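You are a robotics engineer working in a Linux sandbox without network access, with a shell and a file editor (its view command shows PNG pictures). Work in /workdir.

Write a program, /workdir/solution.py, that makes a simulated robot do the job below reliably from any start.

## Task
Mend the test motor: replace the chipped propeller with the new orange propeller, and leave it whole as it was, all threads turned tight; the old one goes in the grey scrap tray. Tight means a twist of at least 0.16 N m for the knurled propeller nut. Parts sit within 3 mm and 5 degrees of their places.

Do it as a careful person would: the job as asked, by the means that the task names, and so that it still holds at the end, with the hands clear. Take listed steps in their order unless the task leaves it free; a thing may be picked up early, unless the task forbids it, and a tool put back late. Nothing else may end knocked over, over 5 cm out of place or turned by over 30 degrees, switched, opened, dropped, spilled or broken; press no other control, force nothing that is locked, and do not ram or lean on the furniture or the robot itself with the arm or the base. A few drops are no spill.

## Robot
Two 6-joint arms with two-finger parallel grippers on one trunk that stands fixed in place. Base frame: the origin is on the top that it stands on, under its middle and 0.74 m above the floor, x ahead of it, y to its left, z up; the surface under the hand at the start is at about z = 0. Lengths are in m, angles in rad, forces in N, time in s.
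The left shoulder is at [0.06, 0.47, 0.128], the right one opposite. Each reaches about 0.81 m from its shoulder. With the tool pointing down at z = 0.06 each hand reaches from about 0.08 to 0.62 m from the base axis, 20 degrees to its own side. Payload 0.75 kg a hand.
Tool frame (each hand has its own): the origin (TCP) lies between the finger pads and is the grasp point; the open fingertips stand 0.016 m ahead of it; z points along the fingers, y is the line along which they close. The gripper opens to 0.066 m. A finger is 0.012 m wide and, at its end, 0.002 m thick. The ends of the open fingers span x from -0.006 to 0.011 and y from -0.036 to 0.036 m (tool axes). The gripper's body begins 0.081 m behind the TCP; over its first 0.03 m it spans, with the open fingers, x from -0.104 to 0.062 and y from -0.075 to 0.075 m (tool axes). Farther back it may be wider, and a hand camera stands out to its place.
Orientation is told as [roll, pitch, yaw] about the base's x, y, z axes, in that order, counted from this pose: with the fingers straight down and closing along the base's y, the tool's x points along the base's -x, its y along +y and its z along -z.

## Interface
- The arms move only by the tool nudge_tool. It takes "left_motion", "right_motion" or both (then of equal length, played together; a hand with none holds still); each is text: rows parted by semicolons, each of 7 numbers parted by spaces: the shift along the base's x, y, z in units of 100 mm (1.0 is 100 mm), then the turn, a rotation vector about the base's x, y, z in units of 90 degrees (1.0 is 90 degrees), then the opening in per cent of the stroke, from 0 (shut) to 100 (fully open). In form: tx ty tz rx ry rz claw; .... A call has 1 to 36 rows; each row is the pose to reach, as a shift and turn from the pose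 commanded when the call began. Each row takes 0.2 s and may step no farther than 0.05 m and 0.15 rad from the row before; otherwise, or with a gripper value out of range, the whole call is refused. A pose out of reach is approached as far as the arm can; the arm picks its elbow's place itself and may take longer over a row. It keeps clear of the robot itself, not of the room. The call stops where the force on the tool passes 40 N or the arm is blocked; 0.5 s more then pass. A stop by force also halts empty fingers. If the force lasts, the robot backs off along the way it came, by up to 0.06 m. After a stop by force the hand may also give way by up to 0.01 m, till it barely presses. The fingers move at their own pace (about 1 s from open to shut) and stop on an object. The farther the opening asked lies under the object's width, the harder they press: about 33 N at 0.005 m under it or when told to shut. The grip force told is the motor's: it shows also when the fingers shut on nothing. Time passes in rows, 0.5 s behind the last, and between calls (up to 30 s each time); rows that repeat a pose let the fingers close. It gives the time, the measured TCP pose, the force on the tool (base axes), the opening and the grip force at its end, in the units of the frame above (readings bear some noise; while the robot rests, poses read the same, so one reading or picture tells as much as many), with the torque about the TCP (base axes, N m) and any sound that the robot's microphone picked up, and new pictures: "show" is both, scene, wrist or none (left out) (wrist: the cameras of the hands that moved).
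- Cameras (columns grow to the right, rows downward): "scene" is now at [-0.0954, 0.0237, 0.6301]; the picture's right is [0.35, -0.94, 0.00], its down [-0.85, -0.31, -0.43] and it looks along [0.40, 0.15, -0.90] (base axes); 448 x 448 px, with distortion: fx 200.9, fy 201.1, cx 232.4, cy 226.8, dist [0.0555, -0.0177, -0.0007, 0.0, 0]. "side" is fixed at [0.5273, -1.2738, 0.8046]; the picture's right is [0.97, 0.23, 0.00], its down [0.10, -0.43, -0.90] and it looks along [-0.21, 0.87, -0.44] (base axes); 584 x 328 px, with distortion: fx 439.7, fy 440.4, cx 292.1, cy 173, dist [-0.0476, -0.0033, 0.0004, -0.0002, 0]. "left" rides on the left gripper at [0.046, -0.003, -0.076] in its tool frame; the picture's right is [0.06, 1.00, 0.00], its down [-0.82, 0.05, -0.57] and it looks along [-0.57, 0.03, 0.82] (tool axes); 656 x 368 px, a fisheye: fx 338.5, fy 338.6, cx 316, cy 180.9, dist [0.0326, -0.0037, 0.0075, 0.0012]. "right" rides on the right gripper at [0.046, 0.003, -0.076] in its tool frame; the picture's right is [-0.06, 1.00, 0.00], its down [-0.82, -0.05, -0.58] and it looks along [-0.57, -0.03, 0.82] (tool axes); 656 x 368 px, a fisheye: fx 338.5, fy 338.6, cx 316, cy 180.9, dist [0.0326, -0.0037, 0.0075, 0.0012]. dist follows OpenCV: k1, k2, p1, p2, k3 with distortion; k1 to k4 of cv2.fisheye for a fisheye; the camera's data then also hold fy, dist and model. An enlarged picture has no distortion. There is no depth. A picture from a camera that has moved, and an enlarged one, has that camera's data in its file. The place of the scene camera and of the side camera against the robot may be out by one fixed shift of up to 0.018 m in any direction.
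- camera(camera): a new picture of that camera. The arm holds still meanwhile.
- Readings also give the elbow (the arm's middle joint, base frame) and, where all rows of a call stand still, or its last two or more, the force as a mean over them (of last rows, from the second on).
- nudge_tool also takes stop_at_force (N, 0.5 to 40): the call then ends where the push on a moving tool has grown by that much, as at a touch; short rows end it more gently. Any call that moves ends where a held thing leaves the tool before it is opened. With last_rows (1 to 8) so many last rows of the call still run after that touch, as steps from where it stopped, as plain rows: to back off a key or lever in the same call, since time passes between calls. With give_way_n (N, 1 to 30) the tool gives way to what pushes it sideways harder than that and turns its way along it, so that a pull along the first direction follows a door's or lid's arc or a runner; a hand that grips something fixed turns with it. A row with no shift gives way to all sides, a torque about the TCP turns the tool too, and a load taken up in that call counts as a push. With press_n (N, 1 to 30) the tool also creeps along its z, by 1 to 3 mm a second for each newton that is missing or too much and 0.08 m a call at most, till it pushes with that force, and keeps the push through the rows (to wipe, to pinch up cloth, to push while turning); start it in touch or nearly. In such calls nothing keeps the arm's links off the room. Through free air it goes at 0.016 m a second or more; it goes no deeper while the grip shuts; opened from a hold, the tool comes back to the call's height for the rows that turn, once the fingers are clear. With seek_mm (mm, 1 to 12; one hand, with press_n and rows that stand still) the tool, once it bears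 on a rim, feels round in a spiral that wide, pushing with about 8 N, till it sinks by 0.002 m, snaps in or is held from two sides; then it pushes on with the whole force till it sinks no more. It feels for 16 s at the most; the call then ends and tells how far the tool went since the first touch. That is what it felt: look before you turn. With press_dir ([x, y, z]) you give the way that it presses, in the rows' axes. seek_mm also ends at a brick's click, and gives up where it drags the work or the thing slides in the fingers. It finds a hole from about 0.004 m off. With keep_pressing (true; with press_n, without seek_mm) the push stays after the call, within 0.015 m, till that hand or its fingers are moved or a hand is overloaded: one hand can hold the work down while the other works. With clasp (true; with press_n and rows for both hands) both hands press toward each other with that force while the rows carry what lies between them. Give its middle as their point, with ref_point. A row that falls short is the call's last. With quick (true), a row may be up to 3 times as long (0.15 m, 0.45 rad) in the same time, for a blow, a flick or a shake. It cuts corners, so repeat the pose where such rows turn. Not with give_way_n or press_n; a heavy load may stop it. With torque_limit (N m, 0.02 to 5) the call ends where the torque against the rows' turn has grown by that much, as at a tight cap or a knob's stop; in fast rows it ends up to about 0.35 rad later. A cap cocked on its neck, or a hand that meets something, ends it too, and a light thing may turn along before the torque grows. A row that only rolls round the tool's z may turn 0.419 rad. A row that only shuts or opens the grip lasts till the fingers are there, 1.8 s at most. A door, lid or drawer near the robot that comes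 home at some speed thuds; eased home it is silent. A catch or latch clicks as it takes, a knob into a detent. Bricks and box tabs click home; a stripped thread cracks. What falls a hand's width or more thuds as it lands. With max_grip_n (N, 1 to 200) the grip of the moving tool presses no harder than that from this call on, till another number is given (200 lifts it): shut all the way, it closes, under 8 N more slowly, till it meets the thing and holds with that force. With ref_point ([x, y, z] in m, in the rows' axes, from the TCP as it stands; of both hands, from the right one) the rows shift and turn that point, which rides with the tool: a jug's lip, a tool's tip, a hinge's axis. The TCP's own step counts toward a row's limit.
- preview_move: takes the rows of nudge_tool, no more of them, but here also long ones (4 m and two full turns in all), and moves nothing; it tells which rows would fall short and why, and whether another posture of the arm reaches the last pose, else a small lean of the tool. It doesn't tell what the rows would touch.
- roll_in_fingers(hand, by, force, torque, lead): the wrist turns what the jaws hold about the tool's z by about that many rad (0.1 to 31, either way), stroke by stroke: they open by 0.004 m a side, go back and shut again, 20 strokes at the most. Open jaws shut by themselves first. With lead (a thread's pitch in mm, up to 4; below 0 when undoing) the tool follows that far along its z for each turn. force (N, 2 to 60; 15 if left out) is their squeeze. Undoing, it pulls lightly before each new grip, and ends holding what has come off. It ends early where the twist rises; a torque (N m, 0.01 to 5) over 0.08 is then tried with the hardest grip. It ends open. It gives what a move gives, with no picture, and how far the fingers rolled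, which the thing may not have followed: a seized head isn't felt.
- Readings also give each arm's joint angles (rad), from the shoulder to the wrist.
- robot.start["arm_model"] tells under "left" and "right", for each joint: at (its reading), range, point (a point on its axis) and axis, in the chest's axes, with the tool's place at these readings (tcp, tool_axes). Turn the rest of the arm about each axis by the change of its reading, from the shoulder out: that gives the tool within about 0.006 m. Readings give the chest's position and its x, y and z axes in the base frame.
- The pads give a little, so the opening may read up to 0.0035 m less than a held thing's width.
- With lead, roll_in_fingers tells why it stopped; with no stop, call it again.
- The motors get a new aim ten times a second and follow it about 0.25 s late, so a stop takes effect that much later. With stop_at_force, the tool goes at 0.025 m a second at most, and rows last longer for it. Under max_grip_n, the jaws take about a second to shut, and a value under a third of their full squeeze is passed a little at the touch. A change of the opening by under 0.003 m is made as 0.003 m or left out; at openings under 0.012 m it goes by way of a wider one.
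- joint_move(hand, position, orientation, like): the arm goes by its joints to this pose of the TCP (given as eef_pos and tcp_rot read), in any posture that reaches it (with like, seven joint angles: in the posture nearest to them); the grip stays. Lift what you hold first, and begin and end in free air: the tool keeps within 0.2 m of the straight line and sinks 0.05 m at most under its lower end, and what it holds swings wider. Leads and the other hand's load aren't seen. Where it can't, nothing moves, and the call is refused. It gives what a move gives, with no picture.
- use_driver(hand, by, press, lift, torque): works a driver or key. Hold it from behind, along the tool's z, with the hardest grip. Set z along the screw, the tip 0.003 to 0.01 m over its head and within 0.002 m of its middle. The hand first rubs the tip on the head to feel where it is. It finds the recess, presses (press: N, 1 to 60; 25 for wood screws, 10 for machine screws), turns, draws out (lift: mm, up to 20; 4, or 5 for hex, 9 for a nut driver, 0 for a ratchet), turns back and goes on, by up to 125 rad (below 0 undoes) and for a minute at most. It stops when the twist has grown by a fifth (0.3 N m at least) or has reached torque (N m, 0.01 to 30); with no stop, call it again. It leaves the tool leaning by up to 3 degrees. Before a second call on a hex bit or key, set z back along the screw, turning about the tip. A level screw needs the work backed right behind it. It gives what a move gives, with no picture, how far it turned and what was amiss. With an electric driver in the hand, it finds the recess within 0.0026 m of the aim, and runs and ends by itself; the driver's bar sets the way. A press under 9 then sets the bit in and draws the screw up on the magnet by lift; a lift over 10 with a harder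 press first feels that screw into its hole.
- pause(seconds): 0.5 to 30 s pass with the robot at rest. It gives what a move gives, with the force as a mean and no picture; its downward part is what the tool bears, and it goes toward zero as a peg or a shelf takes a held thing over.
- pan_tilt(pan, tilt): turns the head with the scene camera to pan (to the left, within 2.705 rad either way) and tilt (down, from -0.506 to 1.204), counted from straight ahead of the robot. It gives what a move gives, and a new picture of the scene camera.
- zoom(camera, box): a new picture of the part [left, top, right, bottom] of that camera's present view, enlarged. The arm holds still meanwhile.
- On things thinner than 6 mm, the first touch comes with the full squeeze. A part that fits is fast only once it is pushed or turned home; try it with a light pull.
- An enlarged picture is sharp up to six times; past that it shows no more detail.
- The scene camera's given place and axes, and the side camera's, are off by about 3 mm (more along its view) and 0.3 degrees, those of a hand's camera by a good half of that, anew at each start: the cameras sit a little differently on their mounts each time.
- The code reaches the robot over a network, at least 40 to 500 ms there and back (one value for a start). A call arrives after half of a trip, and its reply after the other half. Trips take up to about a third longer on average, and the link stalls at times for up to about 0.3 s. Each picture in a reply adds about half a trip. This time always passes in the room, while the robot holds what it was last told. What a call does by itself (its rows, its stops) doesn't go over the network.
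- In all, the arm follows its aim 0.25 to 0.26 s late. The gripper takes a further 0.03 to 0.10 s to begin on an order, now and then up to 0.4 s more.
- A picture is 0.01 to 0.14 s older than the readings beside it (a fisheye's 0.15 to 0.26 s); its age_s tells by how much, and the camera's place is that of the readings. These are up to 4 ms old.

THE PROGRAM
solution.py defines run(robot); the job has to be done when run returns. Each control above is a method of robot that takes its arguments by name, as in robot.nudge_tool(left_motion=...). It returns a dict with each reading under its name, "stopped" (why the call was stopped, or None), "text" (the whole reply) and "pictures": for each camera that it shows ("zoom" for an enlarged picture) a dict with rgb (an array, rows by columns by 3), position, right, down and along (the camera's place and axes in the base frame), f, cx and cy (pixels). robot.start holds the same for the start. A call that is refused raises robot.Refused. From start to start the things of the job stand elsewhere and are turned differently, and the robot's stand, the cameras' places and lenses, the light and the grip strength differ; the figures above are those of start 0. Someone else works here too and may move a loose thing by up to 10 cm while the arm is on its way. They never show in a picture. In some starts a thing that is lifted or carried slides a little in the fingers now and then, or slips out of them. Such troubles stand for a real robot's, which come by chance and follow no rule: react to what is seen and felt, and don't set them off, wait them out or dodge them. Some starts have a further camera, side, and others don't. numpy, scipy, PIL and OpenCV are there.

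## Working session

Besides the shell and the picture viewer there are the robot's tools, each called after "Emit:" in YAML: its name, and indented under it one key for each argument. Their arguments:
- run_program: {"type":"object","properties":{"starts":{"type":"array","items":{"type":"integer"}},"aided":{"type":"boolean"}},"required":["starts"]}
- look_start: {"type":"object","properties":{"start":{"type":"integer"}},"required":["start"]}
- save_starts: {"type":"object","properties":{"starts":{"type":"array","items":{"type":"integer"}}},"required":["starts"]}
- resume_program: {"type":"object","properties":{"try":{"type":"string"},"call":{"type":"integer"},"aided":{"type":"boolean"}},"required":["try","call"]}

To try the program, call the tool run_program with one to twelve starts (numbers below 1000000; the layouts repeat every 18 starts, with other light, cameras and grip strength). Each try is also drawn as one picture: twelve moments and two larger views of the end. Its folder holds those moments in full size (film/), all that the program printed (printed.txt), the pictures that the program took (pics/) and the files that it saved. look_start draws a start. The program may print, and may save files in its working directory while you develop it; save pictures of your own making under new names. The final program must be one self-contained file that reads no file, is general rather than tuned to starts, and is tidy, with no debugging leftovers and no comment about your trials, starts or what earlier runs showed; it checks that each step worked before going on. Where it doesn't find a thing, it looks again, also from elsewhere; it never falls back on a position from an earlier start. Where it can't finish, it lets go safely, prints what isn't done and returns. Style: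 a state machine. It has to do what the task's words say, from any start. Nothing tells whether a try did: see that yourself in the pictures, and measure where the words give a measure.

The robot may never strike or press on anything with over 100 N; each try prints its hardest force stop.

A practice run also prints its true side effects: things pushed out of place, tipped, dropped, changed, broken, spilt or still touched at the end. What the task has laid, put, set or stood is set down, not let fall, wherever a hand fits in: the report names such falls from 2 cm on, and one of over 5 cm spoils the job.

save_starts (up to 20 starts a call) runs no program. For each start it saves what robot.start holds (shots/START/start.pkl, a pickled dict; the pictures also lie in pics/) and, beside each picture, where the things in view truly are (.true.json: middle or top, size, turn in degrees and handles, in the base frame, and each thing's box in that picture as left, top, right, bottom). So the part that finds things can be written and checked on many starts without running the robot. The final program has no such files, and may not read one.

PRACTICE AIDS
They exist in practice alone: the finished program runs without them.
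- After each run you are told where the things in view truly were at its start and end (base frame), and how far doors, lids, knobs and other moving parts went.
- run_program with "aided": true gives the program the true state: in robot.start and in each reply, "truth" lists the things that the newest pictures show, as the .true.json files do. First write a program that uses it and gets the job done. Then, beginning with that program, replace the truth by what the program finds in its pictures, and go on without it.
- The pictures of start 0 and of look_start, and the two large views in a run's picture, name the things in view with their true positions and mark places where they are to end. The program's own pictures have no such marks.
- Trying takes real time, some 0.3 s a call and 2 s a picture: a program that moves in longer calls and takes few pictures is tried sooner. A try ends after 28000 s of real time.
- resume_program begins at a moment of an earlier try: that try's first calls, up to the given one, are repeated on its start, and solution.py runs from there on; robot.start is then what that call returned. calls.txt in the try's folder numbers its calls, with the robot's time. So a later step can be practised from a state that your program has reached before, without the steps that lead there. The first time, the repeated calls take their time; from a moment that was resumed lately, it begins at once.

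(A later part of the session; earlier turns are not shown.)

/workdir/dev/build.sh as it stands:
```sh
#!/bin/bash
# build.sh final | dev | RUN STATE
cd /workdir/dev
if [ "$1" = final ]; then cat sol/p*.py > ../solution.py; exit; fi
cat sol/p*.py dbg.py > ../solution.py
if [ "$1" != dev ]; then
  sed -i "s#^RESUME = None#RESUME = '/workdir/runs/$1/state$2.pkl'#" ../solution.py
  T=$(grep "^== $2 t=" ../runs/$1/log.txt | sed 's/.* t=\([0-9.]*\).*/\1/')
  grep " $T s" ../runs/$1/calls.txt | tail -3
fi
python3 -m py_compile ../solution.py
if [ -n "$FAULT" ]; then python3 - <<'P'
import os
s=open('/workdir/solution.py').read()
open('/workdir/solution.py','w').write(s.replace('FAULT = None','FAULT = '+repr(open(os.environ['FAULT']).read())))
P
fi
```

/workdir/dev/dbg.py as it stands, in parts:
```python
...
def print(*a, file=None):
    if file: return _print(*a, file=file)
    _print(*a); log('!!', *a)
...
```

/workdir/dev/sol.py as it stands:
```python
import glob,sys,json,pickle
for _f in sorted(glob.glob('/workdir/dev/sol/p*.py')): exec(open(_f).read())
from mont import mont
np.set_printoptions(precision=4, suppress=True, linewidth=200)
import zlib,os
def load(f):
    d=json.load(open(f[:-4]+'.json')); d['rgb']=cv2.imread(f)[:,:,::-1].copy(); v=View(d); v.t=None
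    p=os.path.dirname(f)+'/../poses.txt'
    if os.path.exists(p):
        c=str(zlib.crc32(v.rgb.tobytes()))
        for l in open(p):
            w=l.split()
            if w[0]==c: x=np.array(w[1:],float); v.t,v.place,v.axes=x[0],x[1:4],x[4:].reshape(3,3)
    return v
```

View /workdir/dev/tmp_603.png

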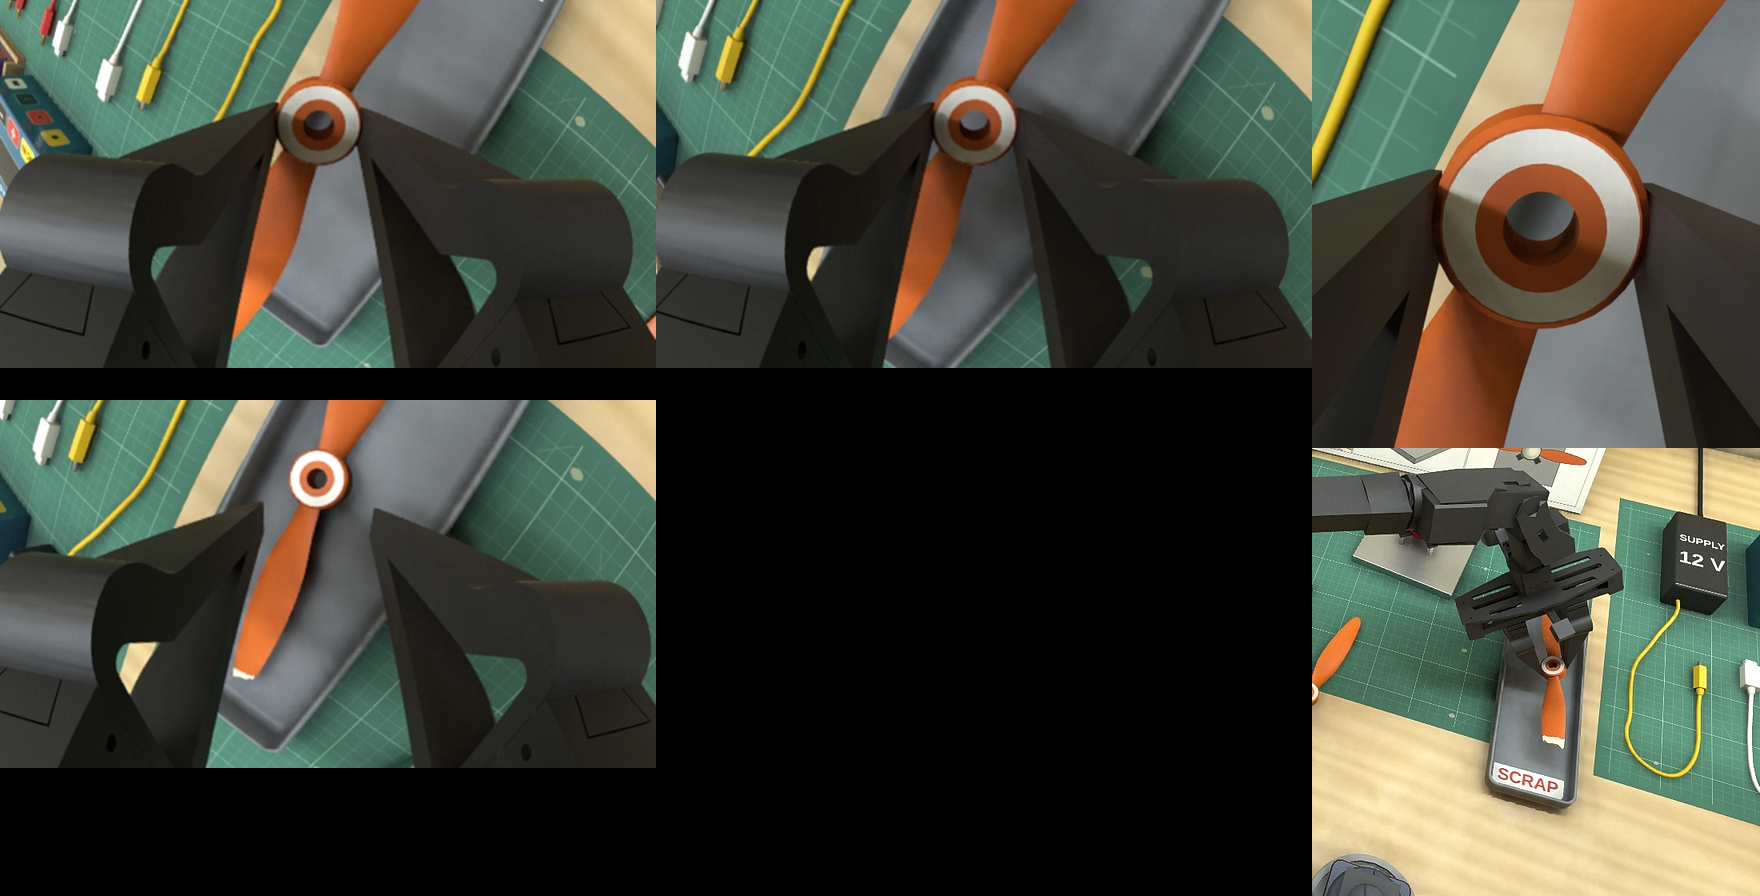

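```bash
cd /workdir; ls shots | head -50 | tr '\n' ' '; ls dev | tr '\n' ' '; python3 - <<'P'
import json,glob,numpy as np
for s in range(18):
    T={}
    for f in glob.glob(f'shots/{s}/**/*.true.json',recursive=True):
        d=json.load(open(f)); d=d if isinstance(d,list) else d.get('things',d)
        for o in d: T[o['name']]=o
    if not T: continue
    def c(n): 
        o=T.get(n); return o and (o.get('centre') or o.get('middle') or o.get('top'))
    off=np.array(c('yellow plug')[:2])-[0.355,-0.29]
    def show(n):
        o=T.get(n)
        return '%6.3f %6.3f %5.0f'%(*(np.array(c(n)[:2])-off),o.get('yaw',0)) if o else ' '*19
    print('%2d'%s,np.round(off,2),'|',show('motor test stand'),'|',show('orange propeller'),'|',show('scrap top'),'|',show('leaflet'))
P
```

```text
0 1 10 11 12 13 14 15 16 17 2 3 4 5 6 7 8 9 005_start0.npy 005_start4.npy 018_start0.views.pkl a10.py a11.py a2.py a3.py a4.py a5.py a6.py a7.py a8.py a9.py b1.py b2.py b3.py b4.py b5.py b6.py b7.py b8.py base.py build.sh cam.py dbg.py e1.py e10.py e11.py e12.py e13.py e14.py e15.py e16.py e17.py e18.py e19.py e2.py e20.py e21.py e22.py e23.py e24.py e25.py e26.py e3.py e4.py e5.py e6.py e7.py e8.py e9.py ed.py edges.py f_creep.py f_drop.py f_end.py f_flip.py f_joint.py f_loop.py f_stop.py final_v1.py final_v2.py grid.py hand.py hand2.py jobl.py lp.sh mc_a.txt mc_b.txt mont.py off.py ring.py rings.pkl sh.sh show.py sink.pkl sinks.sh sol sol.py sol_bak1 sol_bak2 sol_bak3 sol_bak4 sol_bak5 sol_bak6 sol_bak7 st.sh t1.py t2.py t3.py t4.py t5.py t6.py t_a.py t_blade.py t_blade2.py t_blk.py t_coarse.py t_col.py t_creep.py t_cs.py t_h.py t_h2.py t_knob.py t_knob2.py t_knob3.py t_like.py t_lock.py t_map.py t_mc.py t_mc2.py t_mv.py t_p.py t_reg.py t_rim0.py t_rim1.py t_ring.py t_s2.py t_shaft.py t_sink.py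 t_tip.py t_tip2.py t_tip3.py t_tip4.py t_ts.py t_w2.py t_wa.py t_wall.py tmp_603.png  0 [-0.05  0.  ] |  0.375  0.084  -130 |  0.343  0.359  -160 |                     |  0.623  0.118   -95
 1 [0. 0.] |  0.273  0.125  -114 |  0.361  0.307   -30 |                     |                    
 2 [-0.05  0.05] |  0.426  0.056   -44 |  0.338  0.184   177 |                     |  0.643  0.075   -91
 3 [-0.05  0.  ] |  0.305  0.153   -86 |  0.411  0.317   153 |                     |                    
 4 [0. 0.] |  0.431  0.086   -88 |  0.457  0.284   -99 |                     |  0.636 -0.004   -87
 5 [-0.05  0.  ] |  0.438  0.048   -82 |  0.305  0.214   178 |                     |  0.647  0.072   -92
 6 [0. 0.] |  0.289  0.057  -107 |  0.254  0.212   178 |                     |  0.629  0.175   -85
 7 [-0.05  0.05] |  0.365  0.096   -25 |  0.346  0.231    -6 |                     |                    
 8 [0. 0.] |  0.369  0.073   -64 |  0.240  0.244   -21 |                     |  0.632  0.106   -88
 9 [0. 0.] |  0.444  0.046   -98 |  0.198  0.113   167 |                     |  0.653  0.069   -90
10 [-0.05  0.  ] |  0.394  0.117   -66 |  0.304  0.319   -39 |                     |  0.616  0.057   -88
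11 [0.  0.1] |  0.344  0.060   -71 |  0.367  0.232    -1 |                     |  0.623  0.098   -91
12 [0. 0.] |  0.375  0.141   -92 |  0.365  0.355   -48 |                     |  0.629  0.012   -86
13 [0. 0.] |  0.326  0.129   -97 |  0.274  0.304    30 |                     |  0.618  0.117   -87
14 [0. 0.] |  0.411  0.073  -110 |  0.337  0.238  -176 |                     |  0.624 -0.004   -88
15 [0. 0.] |  0.382  0.099   -67 |  0.330  0.285   151 |                     |  0.618  0.097   -86
16 [0. 0.] |  0.348  0.085   -90 |  0.346  0.270   148 |                     |  0.612  0.149   -93
17 [0.  0.1] |  0.265  0.155  -146 |  0.412  0.181    99 |                     |                    
```

```bash
cd /workdir/dev; cat sol/p0_head.py | sed -n 1,91p; cat sol/p5_arm.py; sed -n 296,325p sol/p7_job.py
```

```text
"""Replace the chipped propeller of the test motor, with the left arm.

The grid of the cutting mat tells where the hand's camera truly is, so all places
are kept in the frame of that grid.  Lengths are in m, angles in rad, forces in N.
"""
import math
from collections import Counter
from dataclasses import dataclass, replace
from enum import Enum, auto
from functools import cache

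import cv2
import numpy as np
from scipy.spatial.transform import Rotation

UP = np.array([0.0, 0.0, 1.0])
FINGERS_DOWN = np.diag([-1.0, 1.0, -1.0])


class Trouble(Exception):
    """A step did not work out."""


# ---------------------------------------------------------------- geometry

def turn_by(vector):
    return Rotation.from_rotvec(vector).as_matrix()


def turn_of(matrix):
    return Rotation.from_matrix(matrix).as_rotvec()


def tool_axes(yaw, pitch=0.0):
    """The hand's camera looks toward yaw; pitch swings the fingertips that way, about their closing line."""
    return turn_by(yaw * UP) @ turn_by([0, -pitch, 0]) @ FINGERS_DOWN


def yaw_of(axes):
    return math.atan2(-axes[0, 1], axes[1, 1])


def pitch_of(axes):
    return math.atan2(-axes[2, 0], -axes[2, 2])


def heading(yaw):
    return np.array([math.cos(yaw), math.sin(yaw), 0.0])


def unit(vectors):
    return vectors / (np.linalg.norm(vectors, axis=-1, keepdims=True) + 1e-12)


def bearing(vector):
    return math.atan2(vector[1], vector[0])


def nearest(angle, to=0.0, period=2 * math.pi):
    return to + (angle - to + period / 2) % period - period / 2


def at(place, z):
    return np.array([place[0], place[1], z], float)


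def apart(a, b):
    return math.hypot(a[0] - b[0], a[1] - b[1])


def box_gap(points, place, yaw, box):
    """How far the nearest point is from a level box (half length, half width, bottom, top); below zero inside."""
    half_length, half_width, bottom, top = box
    local = (points - at(place, place[2] + (bottom + top) / 2)) @ turn_by(yaw * UP)
    beyond = np.abs(local) - [half_length, half_width, (top - bottom) / 2]
    return float(np.min(np.linalg.norm(np.maximum(beyond, 0), axis=1) + np.minimum(beyond.max(1), 0)))


def robust_fit(residuals, scale, prior, start=None):
    """Least squares that shrugs off outliers; the unknowns are drawn toward zero by their prior."""
    pull = 1 / np.asarray(prior, float) ** 2
    x = np.zeros(len(pull)) if start is None else np.array(start, float)
    for k in range(8):
        r = residuals(x)
        slope = np.column_stack([(residuals(x + 1e-5 * e) - r) / 1e-5 for e in np.eye(len(x))])
        weight = 1 / (1 + (r / (scale * max(1.0, 4 / (1 + k)))) ** 2) ** 2 / scale ** 2
        weighted = (slope * weight[:, None]).T
        x -= np.linalg.solve(weighted @ slope + np.diag(pull), weighted @ r + pull * x)
    return x, residuals(x)


# ---------------------------------------------------------------- the arm

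JOINTS = [0, 1, 3, 4, 5, 6]
SHOULDER, ELBOW, ROLL = 1, 2, 5
ROLL_RANGE = 3.03
FULL_GAP = 0.066
STRETCH = 0.585          # the wrist's distance from the shoulder up to which the arm steers well
FOLDED = 0.22            # nearer than this, the hand may meet the arm's own base
LINK_LENGTH = 0.303      # of the upper arm and of the forearm
HAND_LENGTH = 0.2        # from the wrist to the TCP


class Arm:
    """An arm steered by its joints, so that their sag and friction can be made up for.

    place and axes are the tool's true pose: the reading with the error that the camera last showed.
    """

    def __init__(self, robot, side):
        self.robot, self.side = robot, side
        model = robot.start["arm_model"][side]
        chest, frame = np.array(robot.start["chest position"]), np.array(robot.start["chest axes"]).T
        self.pivots = chest + np.array(model["point"])[JOINTS] @ frame.T
        self.hinges = unit(np.array(model["axis"])[JOINTS] @ frame.T)
        self.rest, self.ranges = np.array(model["at"])[JOINTS], np.array(model["range"])[JOINTS].T
        self.rest_place = chest + frame @ model["tcp"]
        self.rest_axes = Rotation.from_matrix(frame @ np.array(model["tool_axes"]).T).as_matrix()
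        self.shoulder = self.pivots[SHOULDER]
        self.place_error, self.axes_error = np.zeros(3), np.eye(3)
        self.learnt_lag = np.zeros((2, 6))
        self.opening, self.heard = 100, ""
        self.least_width = -1.0              # under this the fingers have lost what they carry
        self.note(robot.start)
        self.aim = None

    def note(self, reply):
        def read(name):
            return np.array(reply[f"{self.side}_{name}"], float)

        self.read_place = read("eef_pos")
        self.read_axes = Rotation.from_euler("xyz", read("tcp_rot")).as_matrix() @ FINGERS_DOWN
        self.joints = self.solve(self.read_place, self.read_axes, read("joint angles")[JOINTS])
        self.force, self.twist = read("force"), float(read("wrist_torque")[2])
        self.width, self.still = float(read("gripper_width")), False
        self.heard += str(reply.get("heard") or "")

    def come_to_rest(self):
        """Pictures are older than their readings, so they are taken only once the arm has stood for a while."""
        if not self.still:
            self.note(self.robot.pause(seconds=0.5))
            self.still = True

    @property
    def place(self):
        return self.read_place + self.place_error

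    @property
    def axes(self):
        return self.axes_error @ self.read_axes

    def forward(self, joints):
        """The tool's place and axes, and their slopes, at these joint angles."""
        axes, shift, pivots, hinges = np.eye(3), np.zeros(3), [], []
        for pivot, hinge, change in zip(self.pivots, self.hinges, joints - self.rest):
            pivots.append(axes @ pivot + shift)
            hinges.append(axes @ hinge)
            turn = turn_by(hinge * change)
            shift, axes = shift + axes @ (pivot - turn @ pivot), axes @ turn
        place = axes @ self.rest_place + shift
        return place, axes @ self.rest_axes, np.hstack([np.cross(hinges, place - np.array(pivots)), hinges]).T

    def solve(self, place, axes, joints):
        joints = joints.copy()
        for _ in range(40):
            here, facing, slopes = self.forward(joints)
            error = np.r_[place - here, turn_of(axes @ facing.T)]
            if np.abs(error).max() < 1e-6:
                break
            step = np.linalg.solve(slopes.T @ slopes + 1e-6 * np.eye(6), slopes.T @ error)
            joints += step * min(1.0, 0.2 / np.abs(step).max())
        return joints

    def posture(self, place, axes):
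        """Joint angles that put the tool truly at this pose."""
        seed = self.joints.copy()
        seed[0] = -bearing(place - self.shoulder)
        seed[ROLL] = nearest(yaw_of(axes) + seed[0])
        return self.solve(place - self.place_error, self.axes_error.T @ axes, seed)

    def wrist(self, place, axes):
        """The way from the shoulder to the wrist at this pose."""
        return place - self.place_error - HAND_LENGTH * self.axes_error.T @ axes[:, 2] - self.shoulder

    def stretch(self, place, axes):
        return float(np.linalg.norm(self.wrist(place, axes)))

    def elbow_side(self, place, axes):
        """How far to the left the back of the elbow stands at this pose."""
        x, y, z = wrist = self.wrist(place, axes)
        slope = math.atan2(math.hypot(x, y), z) - math.acos(min(self.stretch(place, axes) / (2 * LINK_LENGTH), 1))
        back = turn_by(bearing(wrist) * UP) @ [LINK_LENGTH * math.sin(slope) - 0.085, 0.03, 0]
        return (self.shoulder + self.place_error + back)[1]

    def reaching(self, place, yaw, pitch=0.0, about=None, limit=STRETCH):
        """The tool's axes, with as little outward lean (about a level line) as brings the place within reach."""
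        across = bearing(place - self.shoulder) - math.pi / 2
        hinge = heading(across if about is None else nearest(about, across, math.pi))
        for lean in np.arange(0, 0.7, 0.005):
            axes = turn_by(lean * hinge) @ tool_axes(yaw, pitch)
            if self.stretch(place, axes) < limit:
                return axes
        raise Trouble("a place is out of reach")

    def can_take(self, place, axes):
        """Whether a pose lies well within the arm's reach and the ranges of its joints."""
        if not FOLDED < self.stretch(place, axes) < STRETCH:
            return False
        joints = self.posture(place, axes)
        return bool(np.all((joints > self.ranges[0] + 0.12) & (joints < self.ranges[1] - 0.12)))

    def roll_for(self, place, yaw):
        """The last joint's angle at which the tool has this yaw."""
        return nearest(yaw - bearing(place - self.shoulder))

    def lags(self, joints):
        """How far each joint's aim leads it when it moves backward (first row) or forward."""
        far = apart(self.forward(joints)[0], self.shoulder) - 0.26
        sag = np.array([-0.7, -11 - 60 * far, -7.5, 0, 1.5, 0]) / 1000
        friction = np.array([2.9, 14 + 25 * far, 8.5, 2.5, 5, 3]) / 1000
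        return np.array([sag - friction, sag + friction]) + self.learnt_lag

    def send(self, rows, **options):
        """Play rows of shift, turn and opening; gives why they were stopped, if they were."""
        text = ";".join(" ".join(f"{x:.6f}" for x in (*shift * 10, *turn / (math.pi / 2), opening))
                        for shift, turn, opening in rows)
        try:
            reply = self.robot.nudge_tool(**{f"{self.side}_motion": text}, **options)
        except self.robot.Refused as refusal:
            self.aim = None
            raise Trouble(f"a move was refused ({refusal})")
        self.note(reply)
        stopped = reply["stopped"] or next((key for key in reply if "out of reach" in key), None)
        if stopped:
            self.aim = None
        return stopped

    def take_aim(self):
        """Make the commanded pose known again: a move by the joints to where the arm already is."""
        self.aim = self.joints + self.lags(self.joints).mean(0)
        place, axes, _ = self.forward(self.aim)
        try:
            self.note(self.robot.joint_move(
                hand=self.side, position=place.tolist(), like=np.insert(self.aim, 2, 0).tolist(),
                orientation=Rotation.from_matrix(axes @ FINGERS_DOWN).as_euler("xyz").tolist()))
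        except self.robot.Refused:
            self.aim = self.joints.copy()

    def follow(self, aims, openings=None, **options):
        """Aim the joints at these angles in turn, with rows between them where a step is too long."""
        if self.aim is None:
            self.take_aim()
        steps = []
        for before, aim, opening in zip([self.aim] + aims, aims, openings or [self.opening] * len(aims)):
            motion = self.forward((before + aim) / 2)[2] @ (aim - before)
            count = math.ceil(max(np.linalg.norm(motion[:3]) / 0.045, np.linalg.norm(motion[3:]) / 0.14, 1))
            steps += [(before + (aim - before) * k / count, opening) for k in range(1, count + 1)]
        for first in range(0, len(steps), 22):
            place, axes, _ = self.forward(self.aim)
            poses = [(*self.forward(aim)[:2], opening) for aim, opening in steps[first:first + 22]]
            self.aim = steps[first + len(poses) - 1][0]
            stopped = self.send([(p - place, turn_of(a @ axes.T), opening) for p, a, opening in poses], **options)
            if stopped:
                raise Trouble(f"a move was stopped ({stopped})")
            if self.width < self.least_width:
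                self.least_width = -1.0
                raise Trouble("it is no longer in the fingers")

    def sparing(self, move):
        """The same small move with the stiffest joints left still, where others can stand in."""
        slopes = self.forward(self.joints)[2] * np.array([5, 5, 1, 0.15, 0.15, 0.15])[:, None]
        free = np.ones(6, bool)
        for joint, least in ((SHOULDER, 0.004), (ELBOW, 0.002)):
            if abs(move[joint]) < least:
                free[joint] = False
                move[free] += np.linalg.lstsq(slopes[:, free], slopes[:, joint] * move[joint], rcond=None)[0]
                move[joint] = 0
        return np.where(np.abs(move) < np.array([0.0005, 0, 0, 0.0015, 0.0015, 0.004]), 0, move)

    def go(self, place, axes, pace=0.025):
        """Move the wrist along a line, but not in toward the shoulder, each joint aimed ahead by its lag."""
        if self.aim is None:
            self.take_aim()
        start, goal = self.joints, self.posture(place, axes)
        if abs(goal[ROLL]) > ROLL_RANGE:
            raise Trouble("the wrist cannot turn that far")
        move, path = goal - start, []
        (here, facing, _), (there, to_face, _) = self.forward(start), self.forward(goal)
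        turn = abs(move[ROLL] - move[0]) + np.linalg.norm(to_face[:, 2] - facing[:, 2])
        count = math.ceil(max(np.linalg.norm(there - here) / pace, turn / 0.11, 1))
        ends = np.array([here - HAND_LENGTH * facing[:, 2], there - HAND_LENGTH * to_face[:, 2]]) - self.shoulder
        for t in np.arange(1, count + 1) / count:
            between, wrist = self.forward(start + t * move)[1], [1 - t, t] @ ends
            wrist[:2] *= max(1.0, min([1 - t, t] @ np.hypot(*ends.T[:2]), 0.3) / np.hypot(*wrist[:2]))
            path.append(self.solve(self.shoulder + wrist + HAND_LENGTH * between[:, 2], between, start + t * move))
        if count == 1:
            path = [start + self.sparing(move)]
        aims, lag = [], self.aim - start
        for before, joints in zip([start] + path, path):
            lags, way = self.lags(joints), np.sign(np.round(joints - before, 4))
            resting = 0.8 * np.clip(lag, *lags) + 0.2 * lags.mean(0)
            lag = np.where(way == 0, resting, np.where(way > 0, lags[1], lags[0]))
            aims.append(joints + lag)
        self.follow(aims)
        missed = np.clip(path[-1] - self.joints, -0.006, 0.006) * (0.45 if count == 1 else 0.2)
        self.learnt_lag = np.clip(self.learnt_lag + np.array([way < 0, way > 0]) * missed, -0.015, 0.015)

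    def settle(self, place, axes, within=0.0005, height=0.001, tries=8):
        """Move till the tool is that near to a pose, or bears on something."""
        learnt = self.learnt_lag.copy()
        for _ in range(tries):
            if (apart(place, self.place) < within and abs(place[2] - self.place[2]) < height
                    and np.linalg.norm(turn_of(axes @ self.axes.T)) < 0.012 + 5 * within):
                return
            self.go(place, axes, pace=0.01)
            if self.force[2] > 18:
                self.learnt_lag = learnt
                return

    def slide(self, place, axes, step=0.003):
        """Go up or down in short, steered steps; gives False where something is in the way."""
        way, learnt, stalls = np.sign(place[2] - self.place[2]), self.learnt_lag.copy(), 0
        for _ in range(40):
            height = self.place[2]
            left = (place[2] - height) * way
            if left < 0.0007:
                return True
            self.go(at(place, height + way * min(step, left)), axes)
            resistance = -way * self.force[2]
            stalls = stalls + 1 if resistance > 11 and (self.place[2] - height) * way < 0.4 * min(step, left) else 0
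            if stalls > 1 or resistance > 22:
                break
        self.learnt_lag = learnt
        return False

    def press(self, force, until):
        """Push down harder and harder, up to a force, till that sound is heard; then draw back."""
        depth, stopped = 0.0, None
        while not stopped and until not in self.heard and self.force[2] < force and depth < 0.06:
            step = 0.002 if self.force[2] < 15 else 0.0012
            depth, stopped = depth + step, self.send([(-step * UP, np.zeros(3), self.opening)])
        self.send([((depth + 0.012) * k / 4 * UP, np.zeros(3), self.opening) for k in range(1, 5)])
        self.aim = None

    def grip(self, gap, force=15):
        """Work the fingers, with the arm aimed so that it neither pushes nor sinks meanwhile."""
        if self.aim is None:
            self.take_aim()
        lags, before = self.lags(self.joints), self.opening
        aim = self.joints + np.clip(self.aim - self.joints, *(0.3 * lags + 0.7 * lags.mean(0)))
        self.opening, self.least_width = min(100.0, 100 * gap / FULL_GAP), -1.0
        self.follow([aim, aim], [before, self.opening], max_grip_n=force)

    def roll(self, to, pace=0.41, **options):
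        """Turn the last joint alone to that angle; gives why it stopped short, if it did."""
        if self.aim is None:
            self.take_aim()
        angle = to - self.aim[ROLL]
        turn, count = self.forward(self.aim)[2][3:, ROLL] * angle, max(1, math.ceil(abs(angle) / pace))
        self.aim = np.r_[self.aim[:ROLL], to]
        return self.send([(np.zeros(3), turn * k / count, self.opening) for k in range(1, count + 1)], **options)


                 (0.002, TRAY_HALVES[1 - k % 2], 0, TRAY_RIM)) for k in range(4)]
        boxes = MOTOR_BOXES + [PLATE_BOX] * (not self.on_plate(part.place))
        motor = [(self.stand, self.blade_yaw, box) for box in boxes]
        motor += [(self.stand, self.blade_yaw + turn, FEET_BOX) for turn in (-math.pi / 4, math.pi / 4)]
        motor += [(self.stand + 0.04 * heading(side), side, LOCK_BOX) for side in self.lock_sides]
        motor += [(self.stand, propeller.yaw, BLADES_BOX) for propeller in self.on_motor[:1]]
        loose = [(other.place, other.yaw, other.box) for other in self.lying_about(part)]
        return rims + motor + loose + [(self.eyes.head_shift, 0.0, TRUNK_BOX)]

    def hindrance(self, part, axes):
        """How much the way to a part is hindered: for the arm, for its camera's sight, and by the leaning leaflet."""
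        place, off, obstacles = pinching(part.place, axes), standing_off(part.place, axes), self.obstacles(part)
        fingers, body = (np.vstack([place + (points - back * UP) @ axes.T for back in (0, 0.025, 0.05, 0.08, 0.17)])
                         for points in hand_points(part.width))
        hand = np.vstack([fingers, body])
        stops = place, off, off - SHORT * heading(yaw_of(axes))
        left = max(hand[:, 1].max(), *(self.arm.elbow_side(at(stop, TRAVEL_HEIGHT), axes) for stop in stops))
        wall = self.eyes.mat[1, 1] + WALL_BEYOND_MAT
        gap = min(wall - left, body[:, 2].min(), *(box_gap(hand, *box) for box in obstacles))
        tips = [part.place + side * (part.width / 2 + 0.011) * axes[:, 1] for side in (-1, 1)]
        if gap < -0.004 or self.in_tray(tips[0]) != self.in_tray(tips[1]):
            return math.inf
        ray = np.linspace(part.place, off + axes @ self.eyes.mount, 25)[4:14]
        sight = min(box_gap(ray, *box) for box in obstacles)
        leaflet = np.min(self.eyes.mat[1, 0] - 0.035 + 0.6 * hand[:, 2] - hand[:, 0])
        shortfalls = -gap, 0.006 - gap, 0.02 - gap, 0.012 - sight, 0.015 - leaflet
        return float(np.maximum(shortfalls, 0) @ [1000, 150, 20, 60, 40])

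    def reaches(self, place, axes):
        """Whether the hand can stand off from a place on the table, and go down to it, with these axes."""
```

```bash
cd /workdir/dev; cat t_mc2.py; tail -8 mc_a.txt mc_b.txt; ls -la t_mc.py t_mc2.py mc_a.txt; cat jobl.py
```

```text
exec(open('jobl.py').read())
import re,time
rng=np.random.default_rng(int(sys.argv[1]))
def outline(p):
    hl,hw=p.box[:2]
    if p.has_blades: return np.array([p.place+a*heading(p.yaw)+b*heading(p.yaw+math.pi/2) for a in np.linspace(-hl,hl,25) for b in (-hw,hw)])+0.003*UP
    return np.array([p.place+hw*heading(t) for t in np.arange(0,6.28,0.5)])+0.003*UP
for run in sys.argv[2:]:
    L=open(f'/workdir/runs/{run}/log.txt').read()
    n=int(re.search(r'== (\d+) t=\S+ PICK_UP new',L)[1]); job=loadjob(run,n)
    res={}
    for name in ('new','washer','nut','spinner'):
        part=getattr(job,name); home=part.place.copy(); tally=Counter(); bad=[]
        try: y,p=job.way_to(part); base=round(job.hindrance(part,tool_axes(y,p)),1),round(p,2)
        except Trouble: base='X'
        for _ in range(30 if name=='new' else 8):
            for _ in range(200):
                part.place=home+rng.uniform(0.05,0.1)*heading(rng.uniform(0,6.28)); o=outline(part)
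                boxes=[(job.stand,job.blade_yaw,PLATE_BOX),(at(job.tray[0],0),job.tray[1],(*TRAY_HALVES,0,0.02))]+[(x.place,x.yaw,x.box) for x in job.lying_about(part)]
                if min(box_gap(o,*b) for b in boxes)>0.015 and o[:,0].max()<job.eyes.mat[1,0]+0.0 and min(apart(q,job.arm.shoulder) for q in o)>0.09: break
            try: job.way_to(part); tally['ok']+=1
            except Trouble:
                c=job.crowding(part)
                if c:
                    keep=c.place
                    try:
                        job.way_to(c); c.place=None; job.way_to(part); tally['crowd']+=1
                    except Trouble: tally['crowdX']+=1; bad.append(('c',np.round(part.place[:2]*1000),round(apart(part.place,job.stand)*1000)))
                    c.place=keep
                else: tally['X']+=1; bad.append((np.round(part.place[:2]*1000),round(apart(part.place,job.stand)*1000),round(apart(part.place,job.arm.shoulder)*1000)))
        part.place=home
        print(run,name,base,dict(tally),bad,flush=True)
        if name=='new': job.on_motor=[part]; part.yaw=job.blade_yaw; part.place=None
        else: job.on_motor.append(part); part.place=None
-rw-r--r-- 1 agent agent  814 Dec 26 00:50 mc_a.txt
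-rw-r--r-- 1 agent agent 1832 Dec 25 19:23 t_mc.py
-rw-r--r-- 1 agent agent 2140 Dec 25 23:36 t_mc2.py
exec(open('/workdir/dev/sol.py').read())
_d=open('/workdir/dev/dbg.py').read()
exec(_d[_d.index('def unpack'):])
def loadjob(run,n):
    job=Job.__new__(Job); job.__dict__=unpack(pickle.load(open(f'/workdir/runs/{run}/state{n}.pkl','rb')),None); return jobtail: option used in invalid context -- 8
```

```bash
cd /workdir/dev; ./build.sh dev
```

```text
(no output)
```

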